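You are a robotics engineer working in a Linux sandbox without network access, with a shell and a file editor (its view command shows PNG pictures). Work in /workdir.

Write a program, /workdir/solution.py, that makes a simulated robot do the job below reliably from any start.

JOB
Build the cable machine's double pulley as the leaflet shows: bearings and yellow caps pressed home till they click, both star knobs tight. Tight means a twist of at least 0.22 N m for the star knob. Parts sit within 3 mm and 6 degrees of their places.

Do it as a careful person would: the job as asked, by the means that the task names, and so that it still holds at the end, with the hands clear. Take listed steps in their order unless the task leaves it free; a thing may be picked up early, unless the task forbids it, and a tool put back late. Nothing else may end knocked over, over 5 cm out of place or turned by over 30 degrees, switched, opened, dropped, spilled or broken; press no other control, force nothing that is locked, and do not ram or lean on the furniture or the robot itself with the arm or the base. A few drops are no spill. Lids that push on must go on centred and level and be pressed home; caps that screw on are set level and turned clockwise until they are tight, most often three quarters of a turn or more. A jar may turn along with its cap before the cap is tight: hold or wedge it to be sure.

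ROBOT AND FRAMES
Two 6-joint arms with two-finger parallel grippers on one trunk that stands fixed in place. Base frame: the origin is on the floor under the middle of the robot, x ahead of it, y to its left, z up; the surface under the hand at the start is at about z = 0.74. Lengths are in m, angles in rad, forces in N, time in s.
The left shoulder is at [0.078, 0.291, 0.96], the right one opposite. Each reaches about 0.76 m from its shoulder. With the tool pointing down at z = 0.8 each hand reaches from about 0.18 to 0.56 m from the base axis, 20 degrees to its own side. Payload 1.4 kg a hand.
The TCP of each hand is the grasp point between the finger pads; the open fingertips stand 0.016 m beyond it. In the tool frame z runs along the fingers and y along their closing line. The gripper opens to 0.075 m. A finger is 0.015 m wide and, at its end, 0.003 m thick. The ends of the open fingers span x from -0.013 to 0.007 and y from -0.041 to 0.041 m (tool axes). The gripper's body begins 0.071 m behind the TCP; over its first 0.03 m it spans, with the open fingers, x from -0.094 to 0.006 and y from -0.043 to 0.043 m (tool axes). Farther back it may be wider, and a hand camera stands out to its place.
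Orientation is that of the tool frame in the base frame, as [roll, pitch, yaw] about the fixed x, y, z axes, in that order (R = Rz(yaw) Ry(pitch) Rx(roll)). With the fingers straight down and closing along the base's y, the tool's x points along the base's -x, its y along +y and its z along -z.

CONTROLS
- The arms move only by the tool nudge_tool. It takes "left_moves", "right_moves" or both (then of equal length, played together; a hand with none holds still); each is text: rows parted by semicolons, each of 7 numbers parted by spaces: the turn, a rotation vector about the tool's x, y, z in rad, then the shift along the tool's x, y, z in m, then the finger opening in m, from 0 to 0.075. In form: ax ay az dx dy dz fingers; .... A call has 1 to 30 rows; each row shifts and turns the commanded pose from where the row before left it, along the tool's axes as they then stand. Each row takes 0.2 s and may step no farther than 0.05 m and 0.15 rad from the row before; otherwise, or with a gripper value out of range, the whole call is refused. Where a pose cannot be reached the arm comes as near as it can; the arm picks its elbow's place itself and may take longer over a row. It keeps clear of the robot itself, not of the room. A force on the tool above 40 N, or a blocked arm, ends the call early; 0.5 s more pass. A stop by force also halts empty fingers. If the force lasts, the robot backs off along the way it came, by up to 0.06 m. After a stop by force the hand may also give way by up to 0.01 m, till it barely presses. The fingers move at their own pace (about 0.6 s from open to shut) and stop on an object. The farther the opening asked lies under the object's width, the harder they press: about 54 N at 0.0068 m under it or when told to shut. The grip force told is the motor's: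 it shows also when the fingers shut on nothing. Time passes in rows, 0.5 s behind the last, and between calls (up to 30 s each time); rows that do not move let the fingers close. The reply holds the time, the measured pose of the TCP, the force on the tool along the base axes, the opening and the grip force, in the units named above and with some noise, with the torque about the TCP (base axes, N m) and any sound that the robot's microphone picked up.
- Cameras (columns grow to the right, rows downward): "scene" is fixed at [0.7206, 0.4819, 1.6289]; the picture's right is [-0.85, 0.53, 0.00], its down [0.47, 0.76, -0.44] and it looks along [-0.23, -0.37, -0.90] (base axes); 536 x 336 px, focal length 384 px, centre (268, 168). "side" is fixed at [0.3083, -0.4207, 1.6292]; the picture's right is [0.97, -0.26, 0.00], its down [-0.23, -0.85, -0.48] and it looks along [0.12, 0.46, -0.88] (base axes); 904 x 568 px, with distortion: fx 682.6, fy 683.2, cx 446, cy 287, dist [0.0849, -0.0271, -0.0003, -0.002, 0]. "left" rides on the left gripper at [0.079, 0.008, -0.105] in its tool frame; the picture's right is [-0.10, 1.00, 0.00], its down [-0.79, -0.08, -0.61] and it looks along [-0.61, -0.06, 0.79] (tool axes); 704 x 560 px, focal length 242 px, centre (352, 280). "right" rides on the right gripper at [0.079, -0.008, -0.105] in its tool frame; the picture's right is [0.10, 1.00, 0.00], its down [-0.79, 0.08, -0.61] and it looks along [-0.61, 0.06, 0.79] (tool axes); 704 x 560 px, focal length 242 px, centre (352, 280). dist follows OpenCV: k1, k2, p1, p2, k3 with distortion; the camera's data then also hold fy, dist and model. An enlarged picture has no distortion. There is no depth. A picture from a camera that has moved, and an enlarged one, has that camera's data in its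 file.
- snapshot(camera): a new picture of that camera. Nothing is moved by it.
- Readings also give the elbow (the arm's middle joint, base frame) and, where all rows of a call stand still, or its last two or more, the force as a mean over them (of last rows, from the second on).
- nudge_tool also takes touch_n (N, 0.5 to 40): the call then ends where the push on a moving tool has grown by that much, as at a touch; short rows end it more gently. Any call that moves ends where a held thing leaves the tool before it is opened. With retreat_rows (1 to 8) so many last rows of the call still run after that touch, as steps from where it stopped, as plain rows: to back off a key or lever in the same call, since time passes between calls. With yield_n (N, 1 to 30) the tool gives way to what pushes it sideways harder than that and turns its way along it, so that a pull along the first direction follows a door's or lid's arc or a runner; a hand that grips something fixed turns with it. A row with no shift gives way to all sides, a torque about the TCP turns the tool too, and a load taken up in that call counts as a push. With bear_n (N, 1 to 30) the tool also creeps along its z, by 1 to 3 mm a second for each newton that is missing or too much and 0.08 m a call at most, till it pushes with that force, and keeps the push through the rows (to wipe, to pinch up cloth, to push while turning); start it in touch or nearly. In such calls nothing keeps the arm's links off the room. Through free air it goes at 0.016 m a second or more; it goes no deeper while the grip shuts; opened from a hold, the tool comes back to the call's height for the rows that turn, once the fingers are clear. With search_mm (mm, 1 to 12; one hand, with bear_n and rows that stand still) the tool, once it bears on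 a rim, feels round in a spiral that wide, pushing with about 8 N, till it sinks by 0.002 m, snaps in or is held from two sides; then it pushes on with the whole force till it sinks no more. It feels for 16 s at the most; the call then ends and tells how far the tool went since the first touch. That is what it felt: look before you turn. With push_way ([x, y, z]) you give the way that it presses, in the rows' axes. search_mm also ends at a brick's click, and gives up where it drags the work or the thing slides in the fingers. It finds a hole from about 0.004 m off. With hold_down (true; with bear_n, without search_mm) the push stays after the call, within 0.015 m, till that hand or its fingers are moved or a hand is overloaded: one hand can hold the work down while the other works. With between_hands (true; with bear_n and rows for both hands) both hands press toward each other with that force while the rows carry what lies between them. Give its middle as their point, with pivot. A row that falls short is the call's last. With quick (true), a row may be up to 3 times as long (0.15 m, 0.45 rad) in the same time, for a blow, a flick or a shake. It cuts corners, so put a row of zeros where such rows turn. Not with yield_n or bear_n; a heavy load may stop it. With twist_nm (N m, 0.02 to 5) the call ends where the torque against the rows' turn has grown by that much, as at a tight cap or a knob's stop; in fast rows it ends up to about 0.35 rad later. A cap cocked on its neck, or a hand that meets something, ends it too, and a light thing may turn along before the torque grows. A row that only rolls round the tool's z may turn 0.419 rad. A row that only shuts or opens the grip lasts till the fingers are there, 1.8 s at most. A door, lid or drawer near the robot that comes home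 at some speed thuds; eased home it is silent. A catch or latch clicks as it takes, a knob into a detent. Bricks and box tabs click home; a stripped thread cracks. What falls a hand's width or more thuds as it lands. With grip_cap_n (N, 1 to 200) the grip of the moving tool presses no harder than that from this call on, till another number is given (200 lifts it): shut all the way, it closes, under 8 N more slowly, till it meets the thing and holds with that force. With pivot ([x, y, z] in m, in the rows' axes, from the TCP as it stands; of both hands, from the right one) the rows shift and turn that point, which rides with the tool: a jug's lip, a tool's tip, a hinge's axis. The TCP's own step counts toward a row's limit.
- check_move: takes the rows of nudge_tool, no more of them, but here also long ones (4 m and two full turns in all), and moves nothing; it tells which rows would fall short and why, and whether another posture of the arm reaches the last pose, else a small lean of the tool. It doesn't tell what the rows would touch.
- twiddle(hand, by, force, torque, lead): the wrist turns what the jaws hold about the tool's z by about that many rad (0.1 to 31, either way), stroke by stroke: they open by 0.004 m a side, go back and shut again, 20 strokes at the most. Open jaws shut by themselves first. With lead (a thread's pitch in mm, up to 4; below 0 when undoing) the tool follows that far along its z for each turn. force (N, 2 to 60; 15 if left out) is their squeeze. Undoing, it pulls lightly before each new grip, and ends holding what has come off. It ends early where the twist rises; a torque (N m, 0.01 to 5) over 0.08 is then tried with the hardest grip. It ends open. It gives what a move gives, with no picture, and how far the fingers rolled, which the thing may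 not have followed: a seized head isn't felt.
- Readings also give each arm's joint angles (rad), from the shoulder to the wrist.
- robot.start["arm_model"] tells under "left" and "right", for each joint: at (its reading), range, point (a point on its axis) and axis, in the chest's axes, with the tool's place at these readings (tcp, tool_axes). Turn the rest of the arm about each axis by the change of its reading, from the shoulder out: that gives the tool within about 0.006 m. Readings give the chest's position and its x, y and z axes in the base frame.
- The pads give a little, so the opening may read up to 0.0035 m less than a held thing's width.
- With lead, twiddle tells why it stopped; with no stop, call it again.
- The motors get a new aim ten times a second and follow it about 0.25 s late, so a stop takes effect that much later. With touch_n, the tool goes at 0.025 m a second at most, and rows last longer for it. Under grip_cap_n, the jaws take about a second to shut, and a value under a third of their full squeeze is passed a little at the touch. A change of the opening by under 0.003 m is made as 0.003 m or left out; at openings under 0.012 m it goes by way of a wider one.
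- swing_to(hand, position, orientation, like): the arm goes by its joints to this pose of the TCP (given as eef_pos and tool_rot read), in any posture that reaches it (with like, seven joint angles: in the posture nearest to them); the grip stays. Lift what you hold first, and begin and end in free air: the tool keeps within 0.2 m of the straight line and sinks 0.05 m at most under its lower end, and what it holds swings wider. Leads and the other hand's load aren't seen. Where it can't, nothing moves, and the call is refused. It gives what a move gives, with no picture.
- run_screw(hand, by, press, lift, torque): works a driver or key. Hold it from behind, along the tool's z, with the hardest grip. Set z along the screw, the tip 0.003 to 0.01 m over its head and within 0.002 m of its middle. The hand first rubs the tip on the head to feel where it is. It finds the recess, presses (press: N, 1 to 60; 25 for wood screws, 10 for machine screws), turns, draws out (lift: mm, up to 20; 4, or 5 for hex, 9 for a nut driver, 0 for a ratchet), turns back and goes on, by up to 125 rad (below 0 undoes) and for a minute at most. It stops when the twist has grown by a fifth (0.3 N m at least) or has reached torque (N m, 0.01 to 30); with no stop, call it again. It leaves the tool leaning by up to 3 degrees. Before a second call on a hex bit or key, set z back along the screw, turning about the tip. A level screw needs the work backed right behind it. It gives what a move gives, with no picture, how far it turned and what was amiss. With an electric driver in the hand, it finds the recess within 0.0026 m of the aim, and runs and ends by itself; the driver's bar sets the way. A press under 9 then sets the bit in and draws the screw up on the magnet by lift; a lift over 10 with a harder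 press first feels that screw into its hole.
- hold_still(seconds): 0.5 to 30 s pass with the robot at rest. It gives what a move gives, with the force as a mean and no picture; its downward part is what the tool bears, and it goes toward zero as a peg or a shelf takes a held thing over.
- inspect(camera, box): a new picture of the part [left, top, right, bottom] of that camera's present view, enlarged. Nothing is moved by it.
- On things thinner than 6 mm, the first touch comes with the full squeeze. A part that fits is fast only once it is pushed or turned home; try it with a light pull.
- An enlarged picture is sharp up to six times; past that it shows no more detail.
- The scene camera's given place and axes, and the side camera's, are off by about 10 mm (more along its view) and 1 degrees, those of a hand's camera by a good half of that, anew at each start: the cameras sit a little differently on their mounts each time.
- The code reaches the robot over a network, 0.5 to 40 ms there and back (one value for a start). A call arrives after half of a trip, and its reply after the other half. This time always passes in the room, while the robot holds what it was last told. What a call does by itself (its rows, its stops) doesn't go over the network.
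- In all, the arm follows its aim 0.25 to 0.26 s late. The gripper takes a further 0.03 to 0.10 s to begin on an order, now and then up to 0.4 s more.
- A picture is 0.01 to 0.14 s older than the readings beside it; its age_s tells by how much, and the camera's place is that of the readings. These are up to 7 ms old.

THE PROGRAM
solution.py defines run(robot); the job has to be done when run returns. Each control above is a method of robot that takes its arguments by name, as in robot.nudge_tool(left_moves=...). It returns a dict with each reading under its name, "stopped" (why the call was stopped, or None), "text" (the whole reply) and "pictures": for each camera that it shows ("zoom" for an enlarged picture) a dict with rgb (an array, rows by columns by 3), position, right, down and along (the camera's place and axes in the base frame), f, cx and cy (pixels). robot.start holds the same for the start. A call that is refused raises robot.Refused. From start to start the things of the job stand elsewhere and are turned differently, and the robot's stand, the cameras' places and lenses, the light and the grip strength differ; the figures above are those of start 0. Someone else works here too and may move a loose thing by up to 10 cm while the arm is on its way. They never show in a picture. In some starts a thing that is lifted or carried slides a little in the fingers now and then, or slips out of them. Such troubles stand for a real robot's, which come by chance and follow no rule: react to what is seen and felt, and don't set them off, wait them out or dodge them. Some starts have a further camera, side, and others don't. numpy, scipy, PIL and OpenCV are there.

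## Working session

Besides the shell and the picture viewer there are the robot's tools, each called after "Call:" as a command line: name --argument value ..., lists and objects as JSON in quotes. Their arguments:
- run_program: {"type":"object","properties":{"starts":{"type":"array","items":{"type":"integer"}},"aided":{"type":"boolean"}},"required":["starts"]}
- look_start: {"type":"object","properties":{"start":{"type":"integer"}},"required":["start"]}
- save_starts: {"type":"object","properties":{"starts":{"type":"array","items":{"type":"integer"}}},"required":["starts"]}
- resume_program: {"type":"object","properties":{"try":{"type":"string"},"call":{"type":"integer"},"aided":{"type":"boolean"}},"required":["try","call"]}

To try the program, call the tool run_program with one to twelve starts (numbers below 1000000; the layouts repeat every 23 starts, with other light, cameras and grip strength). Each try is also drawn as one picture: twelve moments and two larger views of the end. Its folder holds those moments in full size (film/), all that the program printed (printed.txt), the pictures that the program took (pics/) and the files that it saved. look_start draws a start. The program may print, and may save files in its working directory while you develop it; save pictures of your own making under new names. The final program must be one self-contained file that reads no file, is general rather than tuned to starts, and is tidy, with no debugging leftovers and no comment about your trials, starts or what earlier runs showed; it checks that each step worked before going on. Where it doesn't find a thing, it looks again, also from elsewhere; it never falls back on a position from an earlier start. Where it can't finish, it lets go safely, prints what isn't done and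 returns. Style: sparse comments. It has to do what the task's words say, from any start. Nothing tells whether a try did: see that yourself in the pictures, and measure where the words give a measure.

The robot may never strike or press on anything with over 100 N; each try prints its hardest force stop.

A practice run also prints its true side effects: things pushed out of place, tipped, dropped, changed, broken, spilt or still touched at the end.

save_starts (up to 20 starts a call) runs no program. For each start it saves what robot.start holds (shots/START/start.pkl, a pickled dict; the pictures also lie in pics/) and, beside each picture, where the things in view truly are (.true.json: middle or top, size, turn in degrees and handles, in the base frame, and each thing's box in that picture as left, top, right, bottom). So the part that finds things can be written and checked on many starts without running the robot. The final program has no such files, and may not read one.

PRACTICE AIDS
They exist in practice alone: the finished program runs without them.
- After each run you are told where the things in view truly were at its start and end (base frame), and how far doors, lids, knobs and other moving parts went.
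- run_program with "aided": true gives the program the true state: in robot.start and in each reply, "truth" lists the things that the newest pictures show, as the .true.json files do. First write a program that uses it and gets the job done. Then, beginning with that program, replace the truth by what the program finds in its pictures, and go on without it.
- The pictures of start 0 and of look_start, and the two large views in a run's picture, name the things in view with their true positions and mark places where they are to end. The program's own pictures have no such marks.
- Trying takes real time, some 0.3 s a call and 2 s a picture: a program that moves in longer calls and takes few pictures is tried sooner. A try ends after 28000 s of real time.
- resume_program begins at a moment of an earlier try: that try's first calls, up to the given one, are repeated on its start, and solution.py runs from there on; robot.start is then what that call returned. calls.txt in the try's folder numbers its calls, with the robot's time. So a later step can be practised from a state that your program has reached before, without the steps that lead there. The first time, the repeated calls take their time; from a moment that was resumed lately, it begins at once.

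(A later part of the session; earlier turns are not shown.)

```bash
cd /workdir/dev; cat p3_arm.py
```

```text
# ---------------------------------------------------------------- calibration

class Calibration:
    """Kalman filter over each arm's joint offsets, sag and camera mount, and the axle plate's place."""
    PRIOR = np.r_[0.012, 0.035, 0.03, 0.04, 0.035, 0.05, 0.0015, 0.002, 0.003, 0.003, [0.008] * 3, [0.004] * 3]
    PLAY = np.array([2.5, 1.5, 1.5, 2.0, 3.0, 3.5]) * 1e-3

    def __init__(self):
        mean = np.zeros(16)
        mean[6:10] = 0.001, 0.002, 0.002, 0.003
        self.x = np.r_[mean, mean, 0, 0, 0]
        self.P = np.diag(np.r_[self.PRIOR, self.PRIOR, 1, 1, 1] ** 2)
        self.block = {'left': np.arange(16), 'right': np.arange(16, 32)}

    def link_error(self, side, q, x=None):
        x = (self.x if x is None else x)[self.block[side]]
        load = gravity_load(side, q)
        return x[:6] + np.r_[0, x[6:10] * [load[1], load[2], np.tanh(load[3] / 0.2), np.tanh(load[4] / 0.1)], 0]

    def tool(self, side, q, x=None):
        return fk(side, q + self.link_error(side, q, x))

    def mount(self, side, x=None):
        return changed(nominal_mount(side), (self.x if x is None else x)[self.block[side]][10:])

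    def camera(self, side, q, x=None):
        return self.tool(side, q, x) @ self.mount(side, x)

    def plate(self):
        return on_table(*self.x[32:])

    def plate_moved(self, T, shift, angle):
        self.x[32:] = T[0, 3], T[1, 3], heading(T)
        self.P[32:], self.P[:, 32:] = 0, 0
        self.P[32:, 32:] = np.diag([shift, shift, angle]) ** 2

    def update(self, residual, noise):
        x = self.x.copy()
        for _ in range(3):
            r = residual(x)
            H = np.array([residual(x + 1e-5 * e) - r for e in np.eye(len(x))]).T / 1e-5
            gain = self.P @ H.T @ np.linalg.inv(H @ self.P @ H.T + noise)
            x = self.x - gain @ (r + H @ (self.x - x))
        keep = np.eye(len(x)) - gain @ H
        self.x, self.P = x, keep @ self.P @ keep.T + gain @ noise @ gain.T

    def see_fingers(self, side, view, match):
        seen = inv(view.T) @ match.T
        self.update(lambda x: change(view.T @ inv(self.mount(side, x)), view.T @ seen),
                    np.linalg.inv(match.information + np.eye(6)) + np.diag([4e-3] * 3 + [1e-4] * 3) ** 2)

    def see_plate(self, side, q, view, match):
        seen = inv(view.T) @ match.T
        J = jacobian(side, q, apply(inv(self.tool(side, q)), match.T[:3, 3])) * self.PLAY
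        self.update(lambda x: change(self.camera(side, q, x) @ seen, on_table(*x[32:])),
                    np.linalg.inv(match.information + np.eye(6)) + J @ J.T + np.diag([1e-3] * 3 + [3e-4] * 3) ** 2)


# ---------------------------------------------------------------- arms

STIFFNESS = np.array([80.0, 80.0, 80.0, 10.0, 10.0, 10.0])
FRICTION_BAND = np.array([9, 27, 17, 22, 19, 14]) * 1e-3
BREAKAWAY = np.array([12, 32, 23, 25, 19, 15]) * 1e-3
SHOULDER_ONLY = np.eye(6)[1]
OPEN = 0.075


class Stopped(Failed):
    """A move ended early."""


class Arm:
    """One arm, driven by its joints so that their friction can be allowed for."""

    def __init__(self, robot, side, calibration):
        self.robot, self.side, self.calibration = robot, side, calibration
        self.band = {1: FRICTION_BAND.copy(), -1: FRICTION_BAND.copy()}
        self.breakaway = {1: BREAKAWAY.copy(), -1: BREAKAWAY.copy()}
        self.clicks, self.calibrated, self.aim_known, self.torques = 0, False, False, []
        self.read(robot.start)
        self.aim, self.opening = self.q.copy(), OPEN
        self.load, self.in_hand, self.held_width, self.weight = None, None, None, 0.0

    def read(self, reply):
        q = np.delete(np.array(reply[self.side + '_joint angles'], float), 2)
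        told = pose(Rotation.from_euler('xyz', reply[self.side + '_tool_rot']).as_matrix(), reply[self.side + '_eef_pos'])
        weight = 1 / np.array([7e-4] * 3 + [1e-4] * 3)
        J = jacobian(self.side, q) * weight[:, None]
        self.q = q + np.linalg.solve(J.T @ J + np.eye(6) / 6e-4 ** 2, J.T @ (weight * change(told, fk(self.side, q))))
        self.width = reply[self.side + '_gripper_width']
        self.grip = reply[self.side + '_grasp_force']
        self.wrench = np.r_[reply[self.side + '_ft_torque'], reply[self.side + '_wrist_force']]
        self.text = reply['text']
        self.clicks += any('snap' in line or 'click' in line for line in self.text.split('\n') if line.startswith('heard'))

    def tool(self, q=None):
        return self.calibration.tool(self.side, self.q if q is None else q)

    def holds(self):
        return abs(self.width - self.held_width) < 0.003

    def solve(self, T, margin=0.0):
        """Joint readings that truly put the tool at T, or None."""
        true = ik(self.side, T)
        if true is None:
            return None
        q = true - self.calibration.link_error(self.side, true)
        return q if (q > Q_LOW + margin).all() and (q < Q_HIGH - margin).all() else None

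    def need(self, T):
        q = self.solve(T)
        if q is None:
            raise Failed(f'the {self.side} arm does not reach')
        return q

    def effort(self, q, force):
        """How far the aim must lie beyond q for the fingertips to exert a force."""
        return jacobian(self.side, q, TIP)[3:].T @ force / STIFFNESS

    def drag(self, q):
        """Each joint's friction at q against that at mid reach: the shoulder's grows with its load."""
        return 1 + SHOULDER_ONLY * 0.08 * (abs(gravity_load(self.side, q)[1]) + 0.4 * self.weight - 7.5)

    def rest(self, q, way=0):
        """The aim in the middle of the friction band round q, or at its edge for joints that move."""
        lead = (self.band[1] - self.band[-1]) / 2 + way * (self.band[1] + self.band[-1]) / 2
        return q + lead * self.drag(q) + self.effort(q, self.weight * UP)

    def swing(self, q):
        """Moves by an absolute command, after which the aim is known for sure."""
        T = fk(self.side, q)
        self.read(self.robot.swing_to(hand=self.side, position=T[:3, 3].tolist(), like=np.insert(q, 2, 0).tolist(),
                                      orientation=Rotation.from_matrix(T[:3, :3]).as_euler('xyz').tolist()))
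        self.aim, self.aim_known = q.copy(), True

    def play(self, aims, openings=None, **options):
        """Sends joint aims, one a row."""
        rows, before = [], fk(self.side, self.aim)
        for i, aim in enumerate(aims):
            aim = np.clip(aim, Q_LOW - 0.055, Q_HIGH + 0.055)
            T = fk(self.side, aim)
            d = change(T, before)
            parts = int(max(1, np.ceil(norm(d[:3]) / 0.145), np.ceil(norm(d[3:]) / 0.048)))
            opening = self.opening if openings is None else openings[i]
            for _ in range(parts):
                R = before[:3, :3].T
                rows.append((np.r_[R @ d[:3] / parts, R @ d[3:] / parts, np.clip(opening, 0, OPEN)], aim))
                before = changed(before, d / parts)
        for i in range(0, len(rows), 30):
            batch = rows[i:i + 30]
            moves = '; '.join(' '.join(f'{v:.7f}' for v in row) for row, _ in batch)
            reply = self.robot.nudge_tool(**{self.side + '_moves': moves}, **options)
            self.read(reply)
            self.aim, self.opening = batch[-1][1], batch[-1][0][6]
            if reply['stopped'] or 'out of reach' in reply['text']:
                self.aim, self.aim_known = self.q.copy(), False
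                raise Stopped(reply['stopped'] or f'the {self.side} arm does not reach')

    def leading(self, path):
        """Aims for a list of joint readings that lead each joint by its friction, and each joint's last way."""
        way, turning_point, aims = np.zeros(6), self.q, []
        for q in path:
            moving = np.abs(q - turning_point) > 0.002
            way = np.where(moving, np.sign(q - turning_point), way)
            turning_point = np.where(moving, q, turning_point)
            aims.append(self.rest(q, way))
        return aims, way

    def follow(self, path, opening=None, free=True):
        """Runs along a list of joint readings; in free air, learns the friction from where it ends."""
        aims, way = self.leading(path)
        last_stretch = path[-1] - np.vstack([self.q, path])[-min(4, len(path) + 1)]
        aims += [aims[-1]] * 2 + [self.rest(path[-1])]
        self.play(aims, None if opening is None else [opening] * len(aims))
        if free and self.weight < 2:
            for j in np.flatnonzero(last_stretch * way > 0.012):
                band = self.band[int(way[j])]
                short = np.clip(way[j] * (path[-1][j] - self.q[j]), -0.01, 0.01)
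                band[j] = np.clip(band[j] + 0.4 * short, 0.3 * FRICTION_BAND[j], 2 * FRICTION_BAND[j])

    def straight(self, T, step=0.012, since=None):
        """Joint readings along the straight line to T."""
        since = self.tool() if since is None else since
        d = change(T, since)
        n = int(max(1, np.ceil(norm(d[3:]) / step), np.ceil(norm(d[:3]) / (8 * step))))
        between = [self.solve(changed(since, d * k / n)) for k in range(1, n)]
        return [q for q in between if q is not None] + [self.need(T)]

    def pulse(self, dq):
        """Shifts joints by less than they slip: a short kick past the friction, then back to its middle."""
        before, way = self.q, np.sign(dq)
        push = np.where(way > 0, self.breakaway[1], self.breakaway[-1]) * self.drag(before) + 1.3 * np.abs(dq)
        kick = np.where(way == 0, self.rest(before), before + way * push + self.effort(before, self.weight * UP))
        self.play([kick, kick, self.rest(before + dq)])
        moved = (self.q - before) * way
        for j in np.flatnonzero(way):
            breakaway = self.breakaway[int(way[j])]
            short = max(0.004, abs(dq[j])) if moved[j] < 0.0007 else 0.7 * (abs(dq[j]) - moved[j])
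            breakaway[j] = np.clip(breakaway[j] + np.clip(short, -0.005, 0.005), 0.4 * BREAKAWAY[j], 1.8 * BREAKAWAY[j])

    def poised(self, T, gap):
        """The joint readings from which the shoulder alone lowers the tool by gap to T."""
        q = self.need(T)
        return q + SHOULDER_ONLY * gap / jacobian(self.side, q, TIP)[5, 1]

    def miss(self, T, point, gap):
        """How far a point of the tool is from being poised over T (sideways, in height, in heading), and its Jacobian."""
        J = jacobian(self.side, self.q, point)
        skew = np.eye(6)[[3, 4, 5, 2]]
        skew[:2, 5] = -J[3:5, 1] / J[5, 1]
        return skew @ change(T @ pose(p=point), self.tool() @ pose(p=point)) + [0, 0, gap, 0], skew @ J

    def coarseness(self):
        """How much less finely than usual the arm moves as it nears full stretch."""
        return np.clip(1 + 6 * (0.95 - self.q[2]), 1, 2.5)

    def trim(self, T, point, gap, sideways, upward, heading_error=1.0):
        """Poises a point of the tool over its place at T, within these tolerances."""
        coarse = self.coarseness()
        gap += (coarse - 1) * upward
        for attempt in range(14):
            miss, J = self.miss(T, point, gap)
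            wrong = np.array([norm(miss[:2]) > sideways] * 2 + [abs(miss[2]) > coarse * upward, abs(miss[3]) > heading_error])
            dq = self.poised(T, gap) - self.q
            if attempt < 3 and (np.abs(dq) > np.array([6, 14, 8, 18, 18, 14]) * 1e-3 * coarse ** np.array([0, 2, 2, 2, 0, 0])).any():
                dq[np.abs(dq) < 0.003] = 0
            elif not wrong.any():
                break
            else:
                wrong[:2] |= wrong[3]
                joints, dq = np.array([3, 4, 1, 5])[wrong], np.zeros(6)
                dq[joints] = np.linalg.solve(J[wrong][:, joints], miss[wrong])
                dq[:5] *= np.abs(dq[:5]) * norm(J[:3, :5].T) > 0.5 * sideways
            self.pulse(dq)

    def dip(self, height):
        """Lowers the fingertips by the shoulder alone, which keeps them on a known arc."""
        dq = SHOULDER_ONLY * -height / jacobian(self.side, self.q, TIP)[5, 1]
        self.follow([self.q + dq * k for k in (0.35, 0.7, 1.0)], free=False)

    def feel(self, depth, sway, swivel=0.0):
        """Bears down lightly by the shoulder while the wrist circles, so that the chamfers guide the load."""
        effort = self.effort(self.q, -UP * STIFFNESS[1] * depth / jacobian(self.side, self.q, TIP)[5, 1] ** 2)
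        goal = self.rest(self.q, SHOULDER_ONLY) + effort
        reach = (self.band[1] + self.band[-1]) / 2 + np.array([0, 0, 0, sway, 1.3 * sway, swivel])
        circle = [goal + reach * [0, 0, 0, np.cos(a), np.sin(a), np.cos(a / 2) * (swivel > 0)] for a in np.arange(16) * np.pi / 4]
        self.play([goal] + circle + [goal, goal, self.rest(self.q) + SHOULDER_ONLY * effort])

    def bear(self, force):
        """Presses the fingertips, already in touch, straight down."""
        effort = self.effort(self.q, -force * UP)
        goal = self.rest(self.q, np.clip(effort / 0.015, -1, 1)) + effort
        self.play(list(np.linspace(self.aim, goal, 7)[1:]) + [goal] * 2)

    def relax(self):
        self.play(list(np.linspace(self.aim, self.rest(self.q), 2 + int(np.abs(self.aim - self.q).max() / 0.04))[1:]))

    def set_opening(self, opening):
        steps = list(np.linspace(self.opening, opening, 2 + int(abs(opening - self.opening) / 0.005))[1:]) + [opening] * 2
        self.play([self.aim] * len(steps), steps)

    def look(self, at=None, zoom=1.0):
        """A picture from the hand camera, enlarged round a point."""
        view = photograph(self.robot, self.side, self.calibration.camera(self.side, self.q), at, zoom)
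        view.hand = self.tool(), self.width
        return view
```

```bash
cd /workdir/dev; cat p2_vision.py; cat ed.py cp.py sh.py
```

```text
# ---------------------------------------------------------------- edge models
# An edge sample is a row: point, tangent, outward normal, and how the colour differs inside from outside.
# A shape gives its edge samples as seen from an eye, and the solids that hide what lies behind them.

ANY, LIGHT, DARK = (0, 0, 0), (1, 0, 0), (-1, 0, 0)
RED, LIT_RED, ORANGE = (0, 1, 0), (0.7, 0.7, 0), (0, 0.7, 0.7)
YELLOW, BLUE, BLEACHED = (0, 0, 1), (-0.6, -0.5, -0.6), (0.5, -0.6, -0.6)


def line(a, b, normal, colour, n):
    a, b = np.array(a, float), np.array(b, float)
    points = a + (b - a) * (np.arange(n)[:, None] + 0.5) / n
    return np.c_[points, np.tile(np.r_[(b - a) / norm(b - a), normal, colour], (n, 1))]


def rim(eye, r, z, colour, n=32, chamfer=0.0, sense=1, x=0.0, lobe=0.0):
    """A circular edge; of a chamfer, the outermost edge that the eye sees."""
    a = (np.arange(n) + 0.5) * 2 * np.pi / n
    radial, along = np.c_[np.cos(a), np.sin(a), 0 * a], np.c_[-np.sin(a), np.cos(a), 0 * a]
    radius = (r + lobe * np.cos(6 * a))[:, None]
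    points = [x, 0, z] + radius * radial
    tangent = radius * along - 6 * lobe * np.sin(6 * a)[:, None] * radial
    seen = np.sum((sense * radial + UP) * (eye - points), axis=1) > 0
    points -= chamfer * np.where(seen[:, None], UP, sense * radial)
    return np.c_[points, tangent / norm(tangent)[:, None], sense * radial, np.tile(colour, (n, 1))]


def flanks(eye, r, z0, z1, colour, n, x=0.0):
    toward = np.arctan2(eye[1], eye[0] - x)
    spread = np.arccos(min(1.0, r / (np.hypot(eye[0] - x, eye[1]) + 1e-9)))
    normals = [np.array([np.cos(a), np.sin(a), 0]) for a in (toward - spread, toward + spread)]
    return np.vstack([line([x, 0, z0] + r * out, [x, 0, z1] + r * out, out, colour, n) for out in normals])


def tube(bore, r, z0, z1, chamfer=0.0, x=0.0, lobe=0.0):
    def contains(P, margin):
        hit = (P[..., 2] > z0 - margin) & (P[..., 2] < z1 + margin) & (np.abs(P[..., 1]) < r + lobe + margin)
        dx, dy, z = (P[hit] - [x, 0, 0]).T
        cut = np.maximum(0, z - z1 + chamfer) - margin
        radius = np.hypot(dx, dy)
        hit[hit] = (radius < r - cut + (lobe and lobe * np.cos(6 * np.arctan2(dy, dx)))) & ((radius > bore + cut) | (bore == 0))
        return hit
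    return [contains]


def board(thick, holes):
    def contains(P, margin):
        hit = (np.abs(P - [0, 0, thick / 2]) < np.array([HALF_LENGTH, HALF_WIDTH, thick / 2]) + margin).all(-1)
        for x, r in holes:
            hit[hit] = np.hypot(P[hit][:, 0] - x, P[hit][:, 1]) > r - margin
        return hit
    return [contains]


def slab(eye, thick, n):
    corners = np.array([[1, 1], [-1, 1], [-1, -1], [1, -1]]) * [HALF_LENGTH, HALF_WIDTH]
    edges = []
    for i, count in enumerate((n, n // 2, n, n // 2)):
        a, b = corners[i], corners[(i + 1) % 4]
        normal = np.r_[(a + b) / norm(a + b), 0]
        near = (eye[:2] - a) @ normal[:2] > 0
        edges.append(line([*a, thick], [*b, thick], normal, LIT_RED if near else RED, count))
        if near:
            edges.append(line([*a, 0], [*b, 0], normal, RED, count // 2))
    return edges


HALF_LENGTH, HALF_WIDTH = 92 * MM, 27.85 * MM
AXLES, POSTS = (-41 * MM, 41 * MM), (-81 * MM, 0.0, 81 * MM)
AXLE_TOP, POST_TOP, PLATE_TOP, COVER_SEAT = 59.4 * MM, 54.4 * MM, 3.95 * MM, 39 * MM
D = dict(sp_r=9.5, sp_h=8., sp_c=.72, sp_b=5.34, sp_bc=1.,
         be_r=15., be_h=9., be_c=.9, be_o=12.5, be_i=8.16, be_z=8.96, be_b=5.42, be_bc=1.,
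         sh_r=29., sh_h=18., sh_c=1.1, sh_p=15.39, sh_pc=.87, sh_f=8.87, sh_b=5.38, sh_z=.86,
         sl_r=8., sl_h=35., sl_c=.89, sl_b=4.36, sl_bc=1.06,
         ca_r=7.5, ca_h=14., ca_c=.3, ca_r0=7.5, ca_z=.1,
         kn_t=16.8, kn_tl=1.61, kn_h=24., kn_b=18.06, kn_bl=1.78, kn_z=12.64, kn_u=11.42,
         co_h=5., co_a=5.5, co_p=4.5, co_c=.3)
class _D:
    def __getattr__(s, k): return D[k] * MM
d = _D()


def post_shape(x):
    r, top, chamfer = (4.87 * MM, AXLE_TOP, 0.94 * MM) if x in AXLES else (3.87 * MM, POST_TOP, 1.25 * MM)
    return lambda eye: ([flanks(eye, r, 0.01, top - 0.003, ANY, 12, x), rim(eye, r - chamfer, top, ANY, 20, x=x),
                         rim(eye, r, top - chamfer, ANY, 16, x=x)], tube(0, r, 0, top, chamfer, x))


def plate_shape(eye):
    posts = [post_shape(x)(eye) for x in POSTS + AXLES]
    return slab(eye, PLATE_TOP, 44) + sum((edges for edges, _ in posts), []), sum((solids for _, solids in posts), [])


def cover_shape(eye):
    holes = [(x, d.co_a) for x in AXLES] + [(x, d.co_p) for x in POSTS]
    return slab(eye, d.co_h, 44) + [rim(eye, r, d.co_h, LIT_RED, 20, d.co_c, -1, x) for x, r in holes], board(d.co_h, holes)


def spacer_shape(eye):
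    return ([rim(eye, d.sp_r, d.sp_h, ANY, 48, d.sp_c), rim(eye, d.sp_b, d.sp_h, LIGHT, 32, d.sp_bc, -1),
             rim(eye, d.sp_r, 0.4 * MM, ANY, 32)], tube(d.sp_b, d.sp_r, 0, d.sp_h, d.sp_bc))


def bearing_shape(eye):
    return ([rim(eye, d.be_o, d.be_z, ORANGE, 56), rim(eye, d.be_i, d.be_z, ORANGE, 36, sense=-1),
             rim(eye, d.be_r, d.be_h, ANY, 24, d.be_c), rim(eye, d.be_b, d.be_h, ANY, 16, d.be_bc, -1)],
            tube(d.be_b, d.be_r, 0, d.be_h, d.be_c))


def sheave_shape(eye):
    return ([rim(eye, d.sh_r, d.sh_h, DARK, 56, d.sh_c), rim(eye, d.sh_r, d.sh_z, DARK, 48),
             rim(eye, d.sh_p, d.sh_h, ANY, 36, d.sh_pc, -1), rim(eye, d.sh_p - .0004, d.sh_f, LIGHT, 36),
             rim(eye, d.sh_b, d.sh_f, ANY, 20, sense=-1)],
            tube(d.sh_p, d.sh_r, 0, d.sh_h, d.sh_c) + tube(d.sh_b, d.sh_r, 0, d.sh_f))


def sleeve_shape(eye):
    return ([rim(eye, d.sl_r, d.sl_h, ANY, 36, d.sl_c), rim(eye, d.sl_b, d.sl_h, LIGHT, 24, d.sl_bc, -1),
             rim(eye, d.sl_r, 0.3 * MM, BLUE, 36), flanks(eye, d.sl_r, 1 * MM, 33 * MM, BLUE, 16)],
            tube(d.sl_b, d.sl_r, 0, d.sl_h, d.sl_c))


def cap_shape(eye):
    return ([rim(eye, 6.9 * MM, 13.7 * MM, ANY, 36), rim(eye, 7.5 * MM, 0.35 * MM, YELLOW, 56),
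             flanks(eye, 7.5 * MM, 1 * MM, 13 * MM, YELLOW, 12)], tube(0, 7.5 * MM, 0, 13.7 * MM, 0.6 * MM))


def knob_shape(eye):
    return ([rim(eye, d.kn_t, d.kn_h, ANY, 72, lobe=d.kn_tl), rim(eye, d.kn_b, d.kn_z, DARK, 72, lobe=d.kn_bl),
             rim(eye, d.kn_u, 0, DARK, 24)],
            tube(0, d.kn_b, d.kn_z, d.kn_h, d.kn_b - d.kn_t + .0003, lobe=d.kn_bl) + tube(0, d.kn_u, 0, d.kn_z))


LEAFLET_TOP = np.array([0.15, 0, 0.259])


def leaflet_shape(_eye):
    side = np.array([0, 0.208, 0])
    return [line(-side, side, (-0.5, 0, -0.87), BLEACHED, 60)] + [
        line(s * side, s * side + LEAFLET_TOP, (0, s, 0), ANY, 30) for s in (-1, 1)], []


def finger_shape(opening):
    def shape(_eye):
        edges = []
        for s in (-1, 1):
            for a, b, normal, n in (((6.23, 2.99, 14), (6.12, 6.32, -4), (0, s, 0), 14),
                                    ((6.2, 7.03, -10), (6.23, 14.54, -28), (0, s, 0), 14),
                                    ((5.92, 1.2, 16), (5.92, 2.2, 16), (0, 0, 1), 5),
                                    ((4, 0, 15.54), (-4, 0, 15.5), (0, -s, 0), 10),
                                    ((-6.78, 0, 13.5), (-23.48, 0.1, -6), (0, -s, 0), 14)):
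                a, b = ((np.array(p) * MM + [0, opening / 2, 0]) * [1, s, 1] for p in (a, b))
                edges.append(line(a, b, normal, DARK, n))
        return edges, []
    return shape


def inside(P, solids, margin):
    hit = np.zeros(P.shape[:-1], bool)
    for contains in solids:
        hit |= contains(P, margin)
    return hit


# ---------------------------------------------------------------- pictures

RAY = np.r_[np.arange(0.6, 4, 0.7), np.arange(4, 30, 1.5), np.arange(30, 120, 3)] * MM


def sample(image, u):
    u = u.astype(np.float32)
    return cv2.remap(image, u[..., 0], u[..., 1], cv2.INTER_LINEAR, borderMode=cv2.BORDER_REPLICATE)


class Match:
    """A fitted pose with its information matrix and the share of edges found."""

    def __init__(self, T, information=np.zeros((6, 6)), quality=0.0, count=0):
        self.T, self.information, self.quality, self.count = T, information, quality, count

    def merit(self):
        return self.quality * np.sqrt(self.count)


class View:
    """One picture with its camera's pose, and what is known to stand in the way."""

    def __init__(self, picture, T):
        self.rgb, self.f, self.T = picture['rgb'], picture['f'], T
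        self.centre = np.array([picture['cx'], picture['cy']]) - 0.5
        self.size = np.array(self.rgb.shape[1::-1])
        self.hand, self.screens = None, []
        r, g, b = cv2.split(cv2.GaussianBlur(self.rgb.astype(np.float32), (0, 0), 0.7))
        self.features = cv2.merge([(r + g + b) / 3, 1.2 * (r - g), 1.2 * (g - b)])

    def project(self, P):
        X = apply(inv(self.T), P)
        return self.centre + self.f * X[..., :2] / np.maximum(X[..., 2:], 1e-3)

    def along_ray(self, p, height):
        """The point at a height above the table that this camera sees at the same pixel as p."""
        eye = self.T[:3, 3]
        return eye + (p - eye) * (TABLE + height - eye[2]) / (p[2] - eye[2])

    def scale(self, p):
        """Pixels to a metre at p."""
        return self.f / max(apply(inv(self.T), p)[2], 0.03)

    def shows(self, P, border=3):
        u = self.project(P)
        return (apply(inv(self.T), P)[..., 2] > 0.02) & ((u > border) & (u < self.size - 1 - border)).all(-1)

    def rays(self, P):
        way = self.T[:3, 3] - P
        return P[:, None] + RAY[:, None] * (way / norm(way)[:, None])[:, None]

    def screened(self, rays):
        hit = np.zeros(len(rays), bool)
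        if self.hand is not None:
            tool, opening = self.hand
            way = rays[:, 0] - self.T[:3, 3]
            steps = np.arange(0.05, 0.16, 0.003)
            near_eye = self.T[:3, 3] + steps[:, None] * (way / norm(way)[:, None])[:, None]
            hit |= (hand_distance(apply(inv(tool), rays), opening) < np.minimum(0.03 * RAY, MM)).any(1)
            hit |= ((hand_distance(apply(inv(tool), near_eye), opening) < MM) & (steps < norm(way)[:, None] - 0.1)).any(1)
        for T, solids in self.screens:
            hit |= inside(apply(inv(T), rays), solids, 0.3 * MM).any(1)
        return hit

    def edges(self, shape, T):
        """The visible edge samples: points, their pixels, their normals in the picture, their colours."""
        edges, solids = shape(inv(T)[:3] @ self.T[:, 3])
        E = np.vstack(edges)
        E = E[self.shows(apply(T, E[:, :3]))]
        rays = self.rays(apply(T, E[:, :3]))
        E = E[~(inside(apply(inv(T), rays), solids, -0.25 * MM).any(1) | self.screened(rays))]
        u, ahead, out = (self.project(apply(T, E[:, :3] + 1e-4 * w)) for w in (0, E[:, 3:6], E[:, 6:9]))
        n = (ahead - u)[:, ::-1] * [1, -1]
        n *= (np.where(np.sum(n * (out - u), axis=1) < 0, -1, 1) / (norm(n) + 1e-12))[:, None]
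        return E[:, :3], u, n, E[:, 9:]

    def blurred(self, sigma):
        return self.features if sigma < 0.9 else cv2.GaussianBlur(self.features, (0, 0), sigma)

    @staticmethod
    def strength(step, brightness, colours):
        """How much a colour step looks like the expected edge."""
        signed = np.maximum(np.einsum('ijk,ik->ij', step, colours), 0)
        contrast = np.where(colours.any(1)[:, None], signed, norm(step)) / (brightness + 20)
        return np.sqrt(np.clip((contrast - 0.025) / 0.1, 0, None))

    def search(self, shape, T, shifts, step):
        """Scores the shape at T moved by each of the shifts, which lie a step apart."""
        P, _, n, colours = self.edges(shape, T)
        if len(P) < 10:
            return np.zeros(len(shifts))
        gap = max(1.0, 0.6 * step * self.scale(T[:3, 3]))
        image = self.blurred(gap * 0.8)
        u = self.project(apply(T, P)[:, None] + shifts)
        a, b = sample(image, u - gap * n[:, None]), sample(image, u + gap * n[:, None])
        found = self.strength(a - b, (a[..., 0] + b[..., 0]) / 2, colours)
        return np.mean(np.minimum(found, 1.5) * ((u > 0) & (u < self.size - 1)).all(-1), axis=0)

    def peaks(self, u, n, colours, reach):
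        """Candidate edges along each normal: their offsets in pixels and their strengths."""
        step = max(1.0, reach / 14)
        along = np.arange(-reach - 2 * step, reach + 2.5 * step, step)
        image, across = self.blurred(0.6 * step), n[:, ::-1] * [-1, 1]
        profile = sum(sample(image, (u + k * across)[:, None] + along[:, None] * n[:, None]) for k in (-1.5, 0, 1.5)) / 3
        s = self.strength(profile[:, :-2] - profile[:, 2:], profile[:, 1:-1, 0], colours) ** 2
        a, b, c = s[:, :-2], s[:, 1:-1], s[:, 2:]
        at = along[2:-2] + step * np.clip(0.5 * (a - c) / np.minimum(a - 2 * b + c, -1e-9), -0.5, 0.5)
        return at, np.where((b >= a) & (b > c), np.sqrt(b), 0)

    def fit(self, shape, T, sigma, reaches, prior=None, slack=0.2 * MM):
        """Pulls the shape onto the picture's edges; sigma tells how far its pose may stray from the prior."""
        prior = T if prior is None else prior
        stiffness = np.diag(np.array(sigma, float) ** -2)
        for reach in reaches:
            P, u, n, colours = self.edges(shape, T)
            if len(P) < 12:
                return Match(T)
            reach = max(3.0, reach * self.scale(apply(T, P).mean(0)))
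            at, strength = self.peaks(u, n, colours, reach)
            rows = np.arange(len(P))
            for spread in np.geomspace(0.6 * reach, max(0.8, 0.2 * reach), 5):
                X = apply(T, P)
                moved = np.sum((self.project(X) - u) * n, axis=1)
                best = np.argmax(np.minimum(strength, 1.6) * np.exp(-0.5 * ((at - moved[:, None]) / spread) ** 2), axis=1)
                error, found = at[rows, best] - moved, strength[rows, best]
                weight = np.minimum(found, 1) / (1 + (error / (0.6 * spread)) ** 2) ** 2 / (2 * spread) ** 2
                C = apply(inv(self.T), X)
                G = self.f / C[:, 2:] * np.c_[n, -np.sum(n * C[:, :2], axis=1) / C[:, 2]] @ self.T[:3, :3].T
                J = np.c_[np.cross(X - T[:3, 3], G), G]
                information = J.T @ (J * weight[:, None])
                T = changed(T, np.linalg.solve(information + stiffness, J.T @ (weight * error) - stiffness @ change(T, prior)))
        good = (np.abs(error) < max(1.0, slack * self.scale(T[:3, 3]))) & (found > 0.3)
        return Match(T, information, good.mean(), good.sum())


def told_pose(picture):
    U, _, V = np.linalg.svd(np.array([picture['right'], picture['down'], picture['along']]).T)
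    return pose(U @ V, picture['position'])


def photograph(robot, camera, T, at=None, zoom=1.0):
    """A view from the camera that stands at T, enlarged round a point."""
    if zoom <= 1:
        return View(robot.snapshot(camera=camera)['pictures'][camera], T)
    lens = robot.start['pictures'][camera]
    size, X = np.array(lens['rgb'].shape[1::-1]), apply(inv(T), at)
    half = np.round(size / 2 / zoom)
    middle = np.round(np.clip([lens['cx'], lens['cy']] + lens['f'] * X[:2] / max(X[2], 0.01), half, size - half))
    box = [int(v) for v in (*(middle - half), *(middle + half))]
    return View(robot.inspect(camera=camera, box=box)['pictures']['zoom'], T)


def panorama(robot, camera, T, n):
    """The camera's whole view, put together from n by n enlarged pictures."""
    lens = robot.start['pictures'][camera]
    size = np.array(lens['rgb'].shape[1::-1])
    rgb, centre = np.zeros((*size[::-1] * n, 3), np.uint8), n * np.array([lens['cx'], lens['cy']])
    tile = size // n + 4
    for i, j in np.ndindex(n, n):
        corner = (size - tile) * [i, j] // (n - 1)
        picture = robot.inspect(camera=camera, box=[int(v) for v in (*corner, *(corner + tile))])['pictures']['zoom']
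        scale = n * lens['f'] / picture['f']
        M = np.c_[scale * np.eye(2), centre - 0.5 - scale * (np.array([picture['cx'], picture['cy']]) - 0.5)]
        cv2.warpAffine(picture['rgb'], M, rgb.shape[1::-1], rgb, borderMode=cv2.BORDER_TRANSPARENT)
    return View({'rgb': rgb, 'f': n * lens['f'], 'cx': centre[0], 'cy': centre[1]}, T)
def sub(f,a,b,n=1):
    s=open(f).read(); assert s.count(a)>=1,(f,a); s=s.replace(a,b) if n==0 else s.replace(a,b,n); open(f,'w').write(s)
def between(f,a,b,new):
    s=open(f).read(); i=s.index(a); j=s.index(b,i) if b else len(s); open(f,'w').write(s[:i]+new+s[j:])
from lib import *
class Dummy:
    pass
def loadcp(p):
    class U(pickle.Unpickler):
        def persistent_load(s,p): return Dummy() if p[0]=='robot' else globals()[p[1]] if p[0]=='class' else KINDS.get(p[1]) or {'leaflet':LEAFLET,'blocks':BLOCKS}[p[1]]
    return U(open(p,'rb')).load()[1]
from lib import *
# sh.py run_start cols width n n n : draws the last (or best) fit of each shape in these pictures
run=sys.argv[1];L=pickle.load(open(f'/workdir/runs/{run}/log.pkl','rb'))
KINDS={k.name:k for k in(SPACER,SHEAVE,BEARING,SLEEVE,KNOB,CAP,COVER,PLATE)}
def load(n,L=L,run=run):
    p=L['PICS'][n];v=View(dict(rgb=cv2.imread(f'/workdir/runs/{run}/v{n:03d}.jpg')[:,:,::-1],f=p['f'],cx=p['centre'][0]+.5,cy=p['centre'][1]+.5),p['T']);return v,p
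def setup(v,f):
    v.T=f['cam'];v.hand=f['hand'];v.screens=[(T,KINDS[k].solids) for T,k in f['screens'] if k]
if __name__=='__main__':
  out=[]
  for a in sys.argv[4:]:
    n=int(a.rstrip('r'));v,p=load(n);im=np.clip(v.rgb[:,:,::-1]*(110/max(v.rgb.mean(),60)),0,255).astype(np.uint8).copy();best={}
    for f in p['fits']:
        if f['shape'] not in best or f['quality']>best[f['shape']]['quality']: best[f['shape']]=f
    for k,f in best.items():
        shape=assembly(*[[Thing(KINDS[n],T) for n,T in g] for g in f['parts']]) if k=='assembly' else globals().get(k) if k!='shape' else None
        if shape and a[-1]!='r': setup(v,f);draw(v,shape,f['T'],im=im)
    cv2.imwrite(f'/tmp/{n}.png',im);out.append(f'/tmp/{n}.png')
  os.system('python3 /workdir/dev/mont.py m %s %s %s'%(sys.argv[2],sys.argv[3],' '.join(out)))
```

```bash
cd /workdir; grep -n "sleeve" runs/023_start44/out.txt | head -60
```

```text
15:26/6    cand sleeve [695.1 14.1] r 1.07 q 1.00 n 112
16:26/6    cand sleeve [437.1 -223.4] r 0.94 q 0.50 n 57
17:26/6    cand sleeve [368.7 -18.7] r 0.90 q 0.94 n 106
18:26/6    cand sleeve [695.1 14.1] r 0.70 q 1.00 n 112
19:26/6    cand sleeve [436.6 -217.7] r 0.68 q 0.90 n 102
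20:26/6    cand sleeve [368.7 -18.7] r 0.56 q 0.94 n 106
21:26/6    cand sleeve [603.5 -31.7] r 0.27 q 0.46 n 52
22:26/6    cand sleeve [603.5 -31.7] r 0.22 q 0.47 n 53
277:425/88 PICK sleeve left yaw -45 tilt 20 [368.7 -18.7 740.0]
278:428/89 thing sleeve q 0.96 n 107 [-1.8 -1.4 0.3 -5.6 -2.7 -0.3] [363.1 -21.3 739.7]
279:430/90 thing sleeve q 0.94 n 105 [-1.2 0.7 -11.8 -0.6 -0.8 0.5] [362.5 -22.1 740.2]
283:436/91 load sleeve q 0.92 n 80 [2.6 1.7 -0.8 -0.3 -0.4 0.0] w 15.0
284:436/91 THREAD sleeve -0.081 cost 1.04 yaw 0 [10.5 -0.4 37.7] [-345.4 4.9 -938.4]
286:439/93 load sleeve q 0.82 n 71 [2.1 -3.0 -0.9 0.1 0.1 -0.3] w 15.0
296:454/95 mounted sleeve q 0.56 n 50 [0.0 -0.7 0.0] [-1.4 -1.6 1000.0]
298:454/95 PICK sleeve right yaw 15 tilt 20 [436.6 -217.7 740.0]
299:460/96 thing sleeve q 0.87 n 97 [-1.5 -2.5 -0.9 -19.9 4.4 -2.6] [416.7 -213.2 737.4]
300:462/97 thing sleeve q 0.96 n 108 [-2.2 -0.6 74.6 -0.7 1.1 0.6] [416.0 -212.1 738.0]
304:470/98 load sleeve q 0.95 n 84 [1.5 3.6 -0.4 -0.5 -0.0 0.2] w 14.6
305:470/98 THREAD sleeve 0.0 cost 0.88 yaw 180 [10.7 -0.0 39.2] [-344.5 3.6 -938.8]
307:473/100 load sleeve q 0.83 n 72 [-3.0 -1.7 1.1 0.0 0.1 -0.1] w 14.6
317:491/102 mounted sleeve q 0.62 n 36 [-0.1 -0.4 0.3] [3.8 0.2 1000.0]
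319:498/103 thing sleeve q 0.94 n 105 [2.8 -2.7 -62.3 -23.0 -25.0 2.8] [672.1 -10.9 742.8]
320:498/103 PICK sleeve right yaw 26 tilt 51 [672.1 -10.9 742.8]
321:505/104 thing sleeve q 0.95 n 106 [-4.0 -2.7 73.0 17.1 2.5 -2.6] [689.2 -8.5 740.2]
322:507/105 thing sleeve q 0.60 n 66 [-2.2 -1.9 125.0 5.4 -4.9 3.1] [694.6 -13.3 743.3]
333:525/107    cand sleeve [695.0 14.3] r 1.06 q 1.00 n 112
334:525/107    cand sleeve [695.0 14.3] r 0.70 q 1.00 n 112
349:539/109 thing sleeve q 0.96 n 108 [3.2 -2.9 -41.9 -22.6 -24.1 2.6] [672.4 -9.8 742.6]
350:539/109 PICK sleeve right yaw 28 tilt 51 [672.4 -9.8 742.6]
351:546/110 thing sleeve q 0.95 n 106 [-3.7 -3.2 50.2 16.8 1.5 -1.8] [689.2 -8.3 740.7]
352:548/111 thing sleeve q 0.66 n 73 [14.1 -33.0 -155.3 4.1 -6.6 3.1] [693.3 -14.8 743.8]
357:557/111 FAILED the sleeve is not between the fingers ['mount', 'fetch', 'bring', 'carry', 'pick', 'grip']
371:574/113 SURVEY 0 {'sleeve': 1, 'cover plate': 1, 'star knob': 1}
376:582/114    cand sleeve [675.7 -18.0] r 1.02 q 0.46 n 26
379:582/114 SURVEY 1 {'sleeve': 1}
380:590/115    cand sleeve [681.5 -16.2] r 0.44 q 0.42 n 47
381:590/115 SURVEY 2 {'sleeve': 1}
382:598/116 SURVEY 3 {'sleeve': 1}
383:606/117 SURVEY 4 {'sleeve': 1}
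384:614/118 SURVEY 5 {'sleeve': 1}
385:614/118    cand sleeve [675.7 -18.0] r 1.02 q 0.46 n 26
386:614/118    cand sleeve [681.5 -16.2] r 0.44 q 0.42 n 47
387:614/118 SURVEY faint {'sleeve': 1}
389:614/118 FAILED no sleeve can be fetched ['mount', 'fetch']
404:626/120 SURVEY 0 {'sleeve': 1, 'cover plate': 1, 'star knob': 1}
409:634/121    cand sleeve [675.8 -18.3] r 0.91 q 0.44 n 20
412:634/121 SURVEY 1 {'sleeve': 1}
413:642/122 SURVEY 2 {'sleeve': 1}
414:650/123 SURVEY 3 {'sleeve': 1}
415:658/124 SURVEY 4 {'sleeve': 1}
416:666/125 SURVEY 5 {'sleeve': 1}
417:666/125    cand sleeve [675.8 -18.3] r 0.91 q 0.44 n 20
418:666/125 SURVEY faint {'sleeve': 1}
420:666/125 FAILED no sleeve can be fetched ['mount', 'fetch']
434:678/127 SURVEY 0 {'sleeve': 1, 'cover plate': 1, 'star knob': 1}
440:686/128 SURVEY 1 {'sleeve': 1}
441:694/129    cand sleeve [681.1 -17.9] r 0.39 q 0.43 n 49
442:694/129 SURVEY 2 {'sleeve': 1}
443:702/130 SURVEY 3 {'sleeve': 1}
```

```bash
cd /workdir; ls runs/023_start44/cp*; sed -n 318,332p runs/023_start44/out.txt | cut -c1-220; sed -n 348,358p runs/023_start44/out.txt | cut -c1-220; cat dev/lib.py; cat dev/t15.py
```

```text
runs/023_start44/cp0074.pkl
runs/023_start44/cp0103.pkl
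runs/023_start44/cp0131.pkl
runs/023_start44/cp0165.pkl
runs/023_start44/cp0203.pkl
runs/023_start44/cp0248.pkl
runs/023_start44/cp0314.pkl
runs/023_start44/cp0369.pkl
runs/023_start44/cp0425.pkl
runs/023_start44/cp0454.pkl
runs/023_start44/cp0491.pkl
runs/023_start44/cp0533.pkl
runs/023_start44/cp0614.pkl
runs/023_start44/cp0666.pkl
runs/023_start44/cp0718.pkl
runs/023_start44/cp0776.pkl
runs/023_start44/cp0824.pkl
runs/023_start44/cp0872.pkl
491/102 CHECKPOINT 10 sim 788 real 964 cpu 42
498/103 thing sleeve q 0.94 n 105 [2.8 -2.7 -62.3 -23.0 -25.0 2.8] [672.1 -10.9 742.8]
498/103 PICK sleeve right yaw 26 tilt 51 [672.1 -10.9 742.8]
505/104 thing sleeve q 0.95 n 106 [-4.0 -2.7 73.0 17.1 2.5 -2.6] [689.2 -8.5 740.2]
507/105 thing sleeve q 0.60 n 66 [-2.2 -1.9 125.0 5.4 -4.9 3.1] [694.6 -13.3 743.3]
509/105 FAILED the right arm does not reach ['mount', 'fetch', 'bring', 'carry', 'pick', 'straddle', 'poised', 'need']
522/106    slab [603.4 69.8] r 0.65 q 0.20 n 75
522/106    slab [547.1 15.2] r 0.18 q 0.14 n 52
522/106    slab [440.8 33.1] r 0.14 q 0.21 n 77
522/106    slab [439.0 112.1] r 0.10 q 0.20 n 68
525/107 plate left q 0.78 n 280 [-4.6 -0.7 -0.7 1.9 0.2 1.1]
525/107    slab [614.8 75.1] r 0.65 q 0.25 n 67
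525/107    slab [769.5 -94.4] r 0.36 q 0.34 n 89
525/107    slab [551.9 -2.4] r 0.17 q 0.12 n 31
525/107    slab [760.3 55.0] r 0.14 q 0.15 n 41
533/108 CHECKPOINT 10 sim 864 real 1036 cpu 58
539/109 thing sleeve q 0.96 n 108 [3.2 -2.9 -41.9 -22.6 -24.1 2.6] [672.4 -9.8 742.6]
539/109 PICK sleeve right yaw 28 tilt 51 [672.4 -9.8 742.6]
546/110 thing sleeve q 0.95 n 106 [-3.7 -3.2 50.2 16.8 1.5 -1.8] [689.2 -8.3 740.7]
548/111 thing sleeve q 0.66 n 73 [14.1 -33.0 -155.3 4.1 -6.6 3.1] [693.3 -14.8 743.8]
553/111 short [7.9]
554/111 short [2.2]
554/111 at [4.5 -1.6 24.1]
556/111 grip w 9.5 f 0
557/111 FAILED the sleeve is not between the fingers ['mount', 'fetch', 'bring', 'carry', 'pick', 'grip']
571/112    slab [603.3 69.7] r 0.66 q 0.20 n 74
import pickle,glob,json,sys,time
for _f in ('p1_core','p2_vision','p3_arm','p4_table','p5_job'):
    import os
    if os.path.exists(f'/workdir/dev/{_f}.py'): exec(compile(open(f'/workdir/dev/{_f}.py').read(),_f,'exec'))
np.set_printoptions(precision=4,suppress=True,linewidth=170)
def draw(v,shape,T,name=None,crop=False,im=None):
    im=np.ascontiguousarray(v.rgb[:,:,::-1]).copy() if im is None else im
    P,u,n,c=v.edges(shape,T)
    if len(P):
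        at,s=v.peaks(u,n,c,3);ok=((s>.3)&(np.abs(at)<max(1,.0002*v.scale(T[:3,3])))).any(1)
        for p,w in zip(u,ok): cv2.circle(im,tuple(np.int32(p*16)),14,(0,255,0) if w else (255,0,255),-1,cv2.LINE_AA,4)
        if crop:
            c=u.mean(0);r=int(np.abs(u-c).max()*1.3)+5;im=cv2.getRectSubPix(im,(2*r,2*r),tuple(c))
    if name: cv2.imwrite(name,im)
    return im
def f1(v,k=1e3): return '['+' '.join('%.1f'%x for x in np.ravel(v)*k)+']'
VERB=[0]
def log(*a):
    if VERB[0]: print(*a)
KINDS={k.name:k for k in(SPACER,SHEAVE,BEARING,SLEEVE,KNOB,CAP,COVER,PLATE)}
def pic(run,n,L=None):
    L=L or pickle.load(open(f'/workdir/runs/{run}/log.pkl','rb'))
    p=L['PICS'][n];return View(dict(rgb=cv2.imread(f'/workdir/runs/{run}/v{n:03d}.jpg')[:,:,::-1],f=p['f'],cx=p['centre'][0]+.5,cy=p['centre'][1]+.5),p['T']),p
from lib import *
VERB[0]=1
class R:
    start=pickle.load(open('/workdir/shots/0/start.pkl','rb'))
job=Job(R);job.views=lambda: iter([pic('022_start19',0)[0]]);n=[0]
def cal(a):
    print('calibrate',a.side,f1(job.plate.T[:2,3]));n[0]+=1
    if n[0]==1: raise Unseen('x')
job.calibrate=cal;job.survey();print(job.missing())
```

```bash
cd /workdir; ls runs/023_start37/cp*; grep -n "cover\|FAILED\|grip w\| at \[" runs/023_start37/out.txt | tail -50 | cut -c1-200
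```

```text
runs/023_start37/cp0051.pkl
runs/023_start37/cp0108.pkl
runs/023_start37/cp0149.pkl
runs/023_start37/cp0182.pkl
runs/023_start37/cp0219.pkl
runs/023_start37/cp0272.pkl
runs/023_start37/cp0338.pkl
runs/023_start37/cp0370.pkl
runs/023_start37/cp0408.pkl
runs/023_start37/cp0447.pkl
runs/023_start37/cp0498.pkl
runs/023_start37/cp0538.pkl
runs/023_start37/cp0586.pkl
runs/023_start37/cp0629.pkl
runs/023_start37/cp0647.pkl
runs/023_start37/cp0665.pkl
runs/023_start37/cp0683.pkl
runs/023_start37/cp0757.pkl
runs/023_start37/cp1015.pkl
runs/023_start37/cp1287.pkl
runs/023_start37/cp1337.pkl
runs/023_start37/cp1392.pkl
518:866/147 at [-3.3 -3.8 12.2]
519:868/147 grip w 37.9 f 45
528:881/148 at [2.0 3.9 13.1]
529:883/148 grip w 37.9 f 45
538:899/149 at [-1.9 -4.4 14.3]
539:901/149 grip w 37.9 f 45
548:917/150 at [3.5 4.0 12.4]
549:919/150 grip w 37.9 f 49
558:933/151 at [-2.0 -4.2 14.2]
559:935/151 grip w 37.9 f 45
572:953/152 at [3.0 4.2 13.8]
573:955/152 grip w 37.9 f 49
592:977/153 at [-3.1 -3.2 12.1]
593:979/153 grip w 37.9 f 45
613:1007/154 at [2.3 4.1 12.7]
614:1009/154 grip w 37.9 f 50
624:1033/157 at [-3.2 -0.7 12.4]
625:1035/157 grip w 37.9 f 45
643:1073/164 at [1.4 4.4 13.0]
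644:1075/164 grip w 37.9 f 44
653:1089/165 at [-3.2 -3.1 11.9]
654:1091/165 grip w 37.9 f 49
663:1104/166 at [2.6 4.2 14.4]
664:1106/166 grip w 37.9 f 43
673:1119/167 at [-1.9 -3.6 14.4]
674:1121/167 grip w 37.9 f 45
683:1134/168 at [2.6 4.5 12.4]
684:1136/168 grip w 37.9 f 45
693:1148/169 at [-1.7 -4.2 14.0]
694:1150/169 grip w 37.9 f 45
703:1165/170 at [2.5 4.1 14.1]
704:1167/170 grip w 37.9 f 43
713:1181/171 at [-2.2 -4.1 13.2]
714:1183/171 grip w 37.9 f 43
723:1195/172 at [3.1 3.2 12.2]
724:1197/172 grip w 37.9 f 44
733:1209/173 at [-3.5 -3.9 12.7]
734:1211/173 grip w 37.9 f 45
743:1225/174 at [1.8 4.1 15.2]
744:1227/174 grip w 37.9 f 50
763:1249/175 at [-3.7 -4.4 12.1]
764:1251/175 grip w 37.9 f 44
783:1273/176 at [2.4 4.7 13.2]
784:1275/176 grip w 37.9 f 45
800:1299/179 at [-2.8 -1.3 3.1]
801:1301/179 grip w 13.7 f 43
828:1352/189 at [-2.6 -1.5 2.3]
829:1354/189 grip w 13.8 f 47
855:1405/199 at [-1.3 -3.7 1.5]
856:1407/199 grip w 13.8 f 42
```

```bash
cd /workdir; awk -F/ '$1>=538 && $1<=760' runs/023_start37/out.txt | grep -v "slab\|cand\|SURVEY" | cut -c1-190 | head -90
```

```text
538/104 plate left q 0.77 n 95 [-0.6 0.8 -1.3 -0.0 0.4 0.4]
538/104 mounted sleeve q 0.79 n 49 [0.0 0.1 1.4] [2.0 3.4 1000.0]
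538/104 CHECKPOINT 11 sim 824 real 1039 cpu 37
545/105 thing cover plate q 0.89 n 226 [-1.7 -6.5 -15.0 -5.6 1.0 8.5] [660.0 0.9 762.5]
545/105 PICK cover plate left yaw -1 tilt 48 [660.0 0.9 762.5]
552/106 thing cover plate q 0.76 n 194 [3.4 2.5 37.3 5.9 6.9 -5.6] [665.9 7.8 756.9]
554/107 thing cover plate q 0.88 n 207 [-1.3 -0.9 -0.0 -1.2 -0.5 0.3] [664.7 7.3 757.1]
566/107 short [1.3]
567/107 short [-0.6]
567/107 at [-0.7 1.2 0.4]
569/107 grip w 63.7 f 0
570/107 FAILED the cover plate is not between the fingers ['mount', 'fetch', 'bring', 'carry', 'pick', 'grip']
586/109 plate left q 0.79 n 284 [-4.7 0.3 3.7 2.2 1.5 0.1]
586/109 CHECKPOINT 11 sim 907 real 1117 cpu 53
589/110 thing cover plate q 0.81 n 206 [1.3 -14.2 18.2 -0.5 1.5 3.4] [664.2 8.8 757.4]
589/110 PICK cover plate left yaw 1 tilt 48 [664.2 8.8 757.4]
592/111 thing cover plate q 0.78 n 197 [1.4 12.0 0.9 2.3 -2.2 -1.7] [666.5 6.6 755.7]
594/112 thing cover plate q 0.84 n 213 [1.4 1.2 4.8 -1.7 -1.7 -0.1] [664.8 4.9 755.6]
608/112 short [7.4]
609/112 short [7.3]
610/112 at [9.6 22.7 29.8]
612/112 grip w 63.7 f 0
613/112 FAILED the cover plate is not between the fingers ['mount', 'fetch', 'bring', 'carry', 'pick', 'grip']
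629/114 plate left q 0.81 n 291 [1.9 -2.1 1.2 0.9 0.4 -0.1]
629/114 CHECKPOINT 11 sim 976 real 1185 cpu 66
632/115 thing cover plate q 0.80 n 204 [2.5 -14.8 12.9 2.6 3.2 1.3] [667.3 8.1 755.3]
632/115 FAILED there is no way to move the cover plate ['mount', 'fetch', 'bring', 'carry']
647/117 plate left q 0.81 n 293 [-0.7 2.3 -2.0 -1.4 -0.6 -0.0]
647/117 CHECKPOINT 11 sim 1009 real 1224 cpu 80
650/118 thing cover plate q 0.80 n 203 [2.5 -15.1 14.4 -1.0 0.2 2.1] [666.3 8.3 756.1]
650/118 FAILED there is no way to move the cover plate ['mount', 'fetch', 'bring', 'carry']
665/120 plate left q 0.79 n 285 [-0.9 3.3 1.4 -0.7 -0.1 -0.0]
665/120 CHECKPOINT 11 sim 1043 real 1264 cpu 94
668/121 thing cover plate q 0.80 n 204 [-0.1 -15.3 17.9 -0.1 1.1 2.6] [666.2 9.4 756.6]
668/121 FAILED there is no way to move the cover plate ['mount', 'fetch', 'bring', 'carry']
683/123 plate left q 0.79 n 284 [1.7 -3.3 -1.7 0.7 0.2 -0.2]
683/123 CHECKPOINT 11 sim 1076 real 1301 cpu 107
686/124 thing cover plate q 0.81 n 206 [1.9 -15.0 13.2 -2.0 -2.1 2.9] [664.2 7.3 756.9]
686/124 PICK cover plate left yaw 1 tilt 48 [664.2 7.3 756.9]
689/125 thing cover plate q 0.78 n 199 [0.9 10.9 7.2 1.3 -0.5 -0.7] [665.5 6.8 756.2]
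691/126 thing cover plate q 0.80 n 204 [1.0 1.3 6.3 -2.9 2.3 1.0] [662.6 9.1 757.2]
704/126 short [0.4]
704/126 at [1.2 1.7 1.4]
706/126 grip w 70.0 f 59
706/126 PUT cover plate [440.0 100.0 740.0] -1.963495408493621
711/126 down [439.6 101.9 740.5] w 70.0
714/126 PICK cover plate right yaw 68 tilt 24 [439.6 101.9 740.0]
720/127 thing cover plate q 0.96 n 214 [-15.4 3.9 -8.6 -2.6 4.1 1.9] [437.0 105.9 741.9]
722/128 thing cover plate q 0.93 n 224 [3.3 1.2 3.2 -0.9 2.4 -0.5] [436.1 108.3 741.3]
729/128 short [0.3]
729/128 at [2.7 -0.6 0.3]
731/128 grip w 55.7 f 60
733/129 load cover plate q 0.89 n 192 [10.4 -1.1 -8.0 0.1 0.2 -0.0] w 55.7
733/129 THREAD cover plate 0.0 cost 0.60 yaw 180 [4.1 0.2 17.4] [-422.4 10.3 -906.4]
735/130 plate right q 0.63 n 120 [1.4 -0.1 -0.4 -2.2 3.1 -0.3]
736/131 load cover plate q 0.92 n 198 [-5.1 1.1 2.3 0.1 0.0 -0.1] w 55.7
739/132 plate right q 0.65 n 131 [-3.4 3.0 0.7 0.2 -0.3 0.5]
749/132 aligned [0.0 0.0 -0.4] [0.3 0.0 0.5 0.7] [-0.8 0.1 1.6]
750/132 dipped [0.7 0.1 -1.6]
751/132 felt [1.9 -0.4 -5.3] [ 0.1  0.7 -4.8]
752/132 sunk [1.4 -0.7 8.3] [-1.3 -0.6 -4. ]
753/132 sunk [1.6 -0.8 -0.4] [-0.4  0.4 -4.1]
757/133 plate right q 0.70 n 152 [2.6 -3.4 -1.2 -0.3 -1.6 -1.2]
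757/133 mounted cover plate q 0.99 n 166 [0.2 -0.8 -0.6] [6.8 19.3 999.8]
757/133 CHECKPOINT 12 sim 1203 real 1432 cpu 113
757/133 PICK star knob right yaw 40 tilt 20 [509.3 -79.5 740.0]
760/134 thing star knob q 0.78 n 87 [-1.4 1.2 8.0 5.4 4.7 -2.2] [514.7 -74.8 737.8]
```

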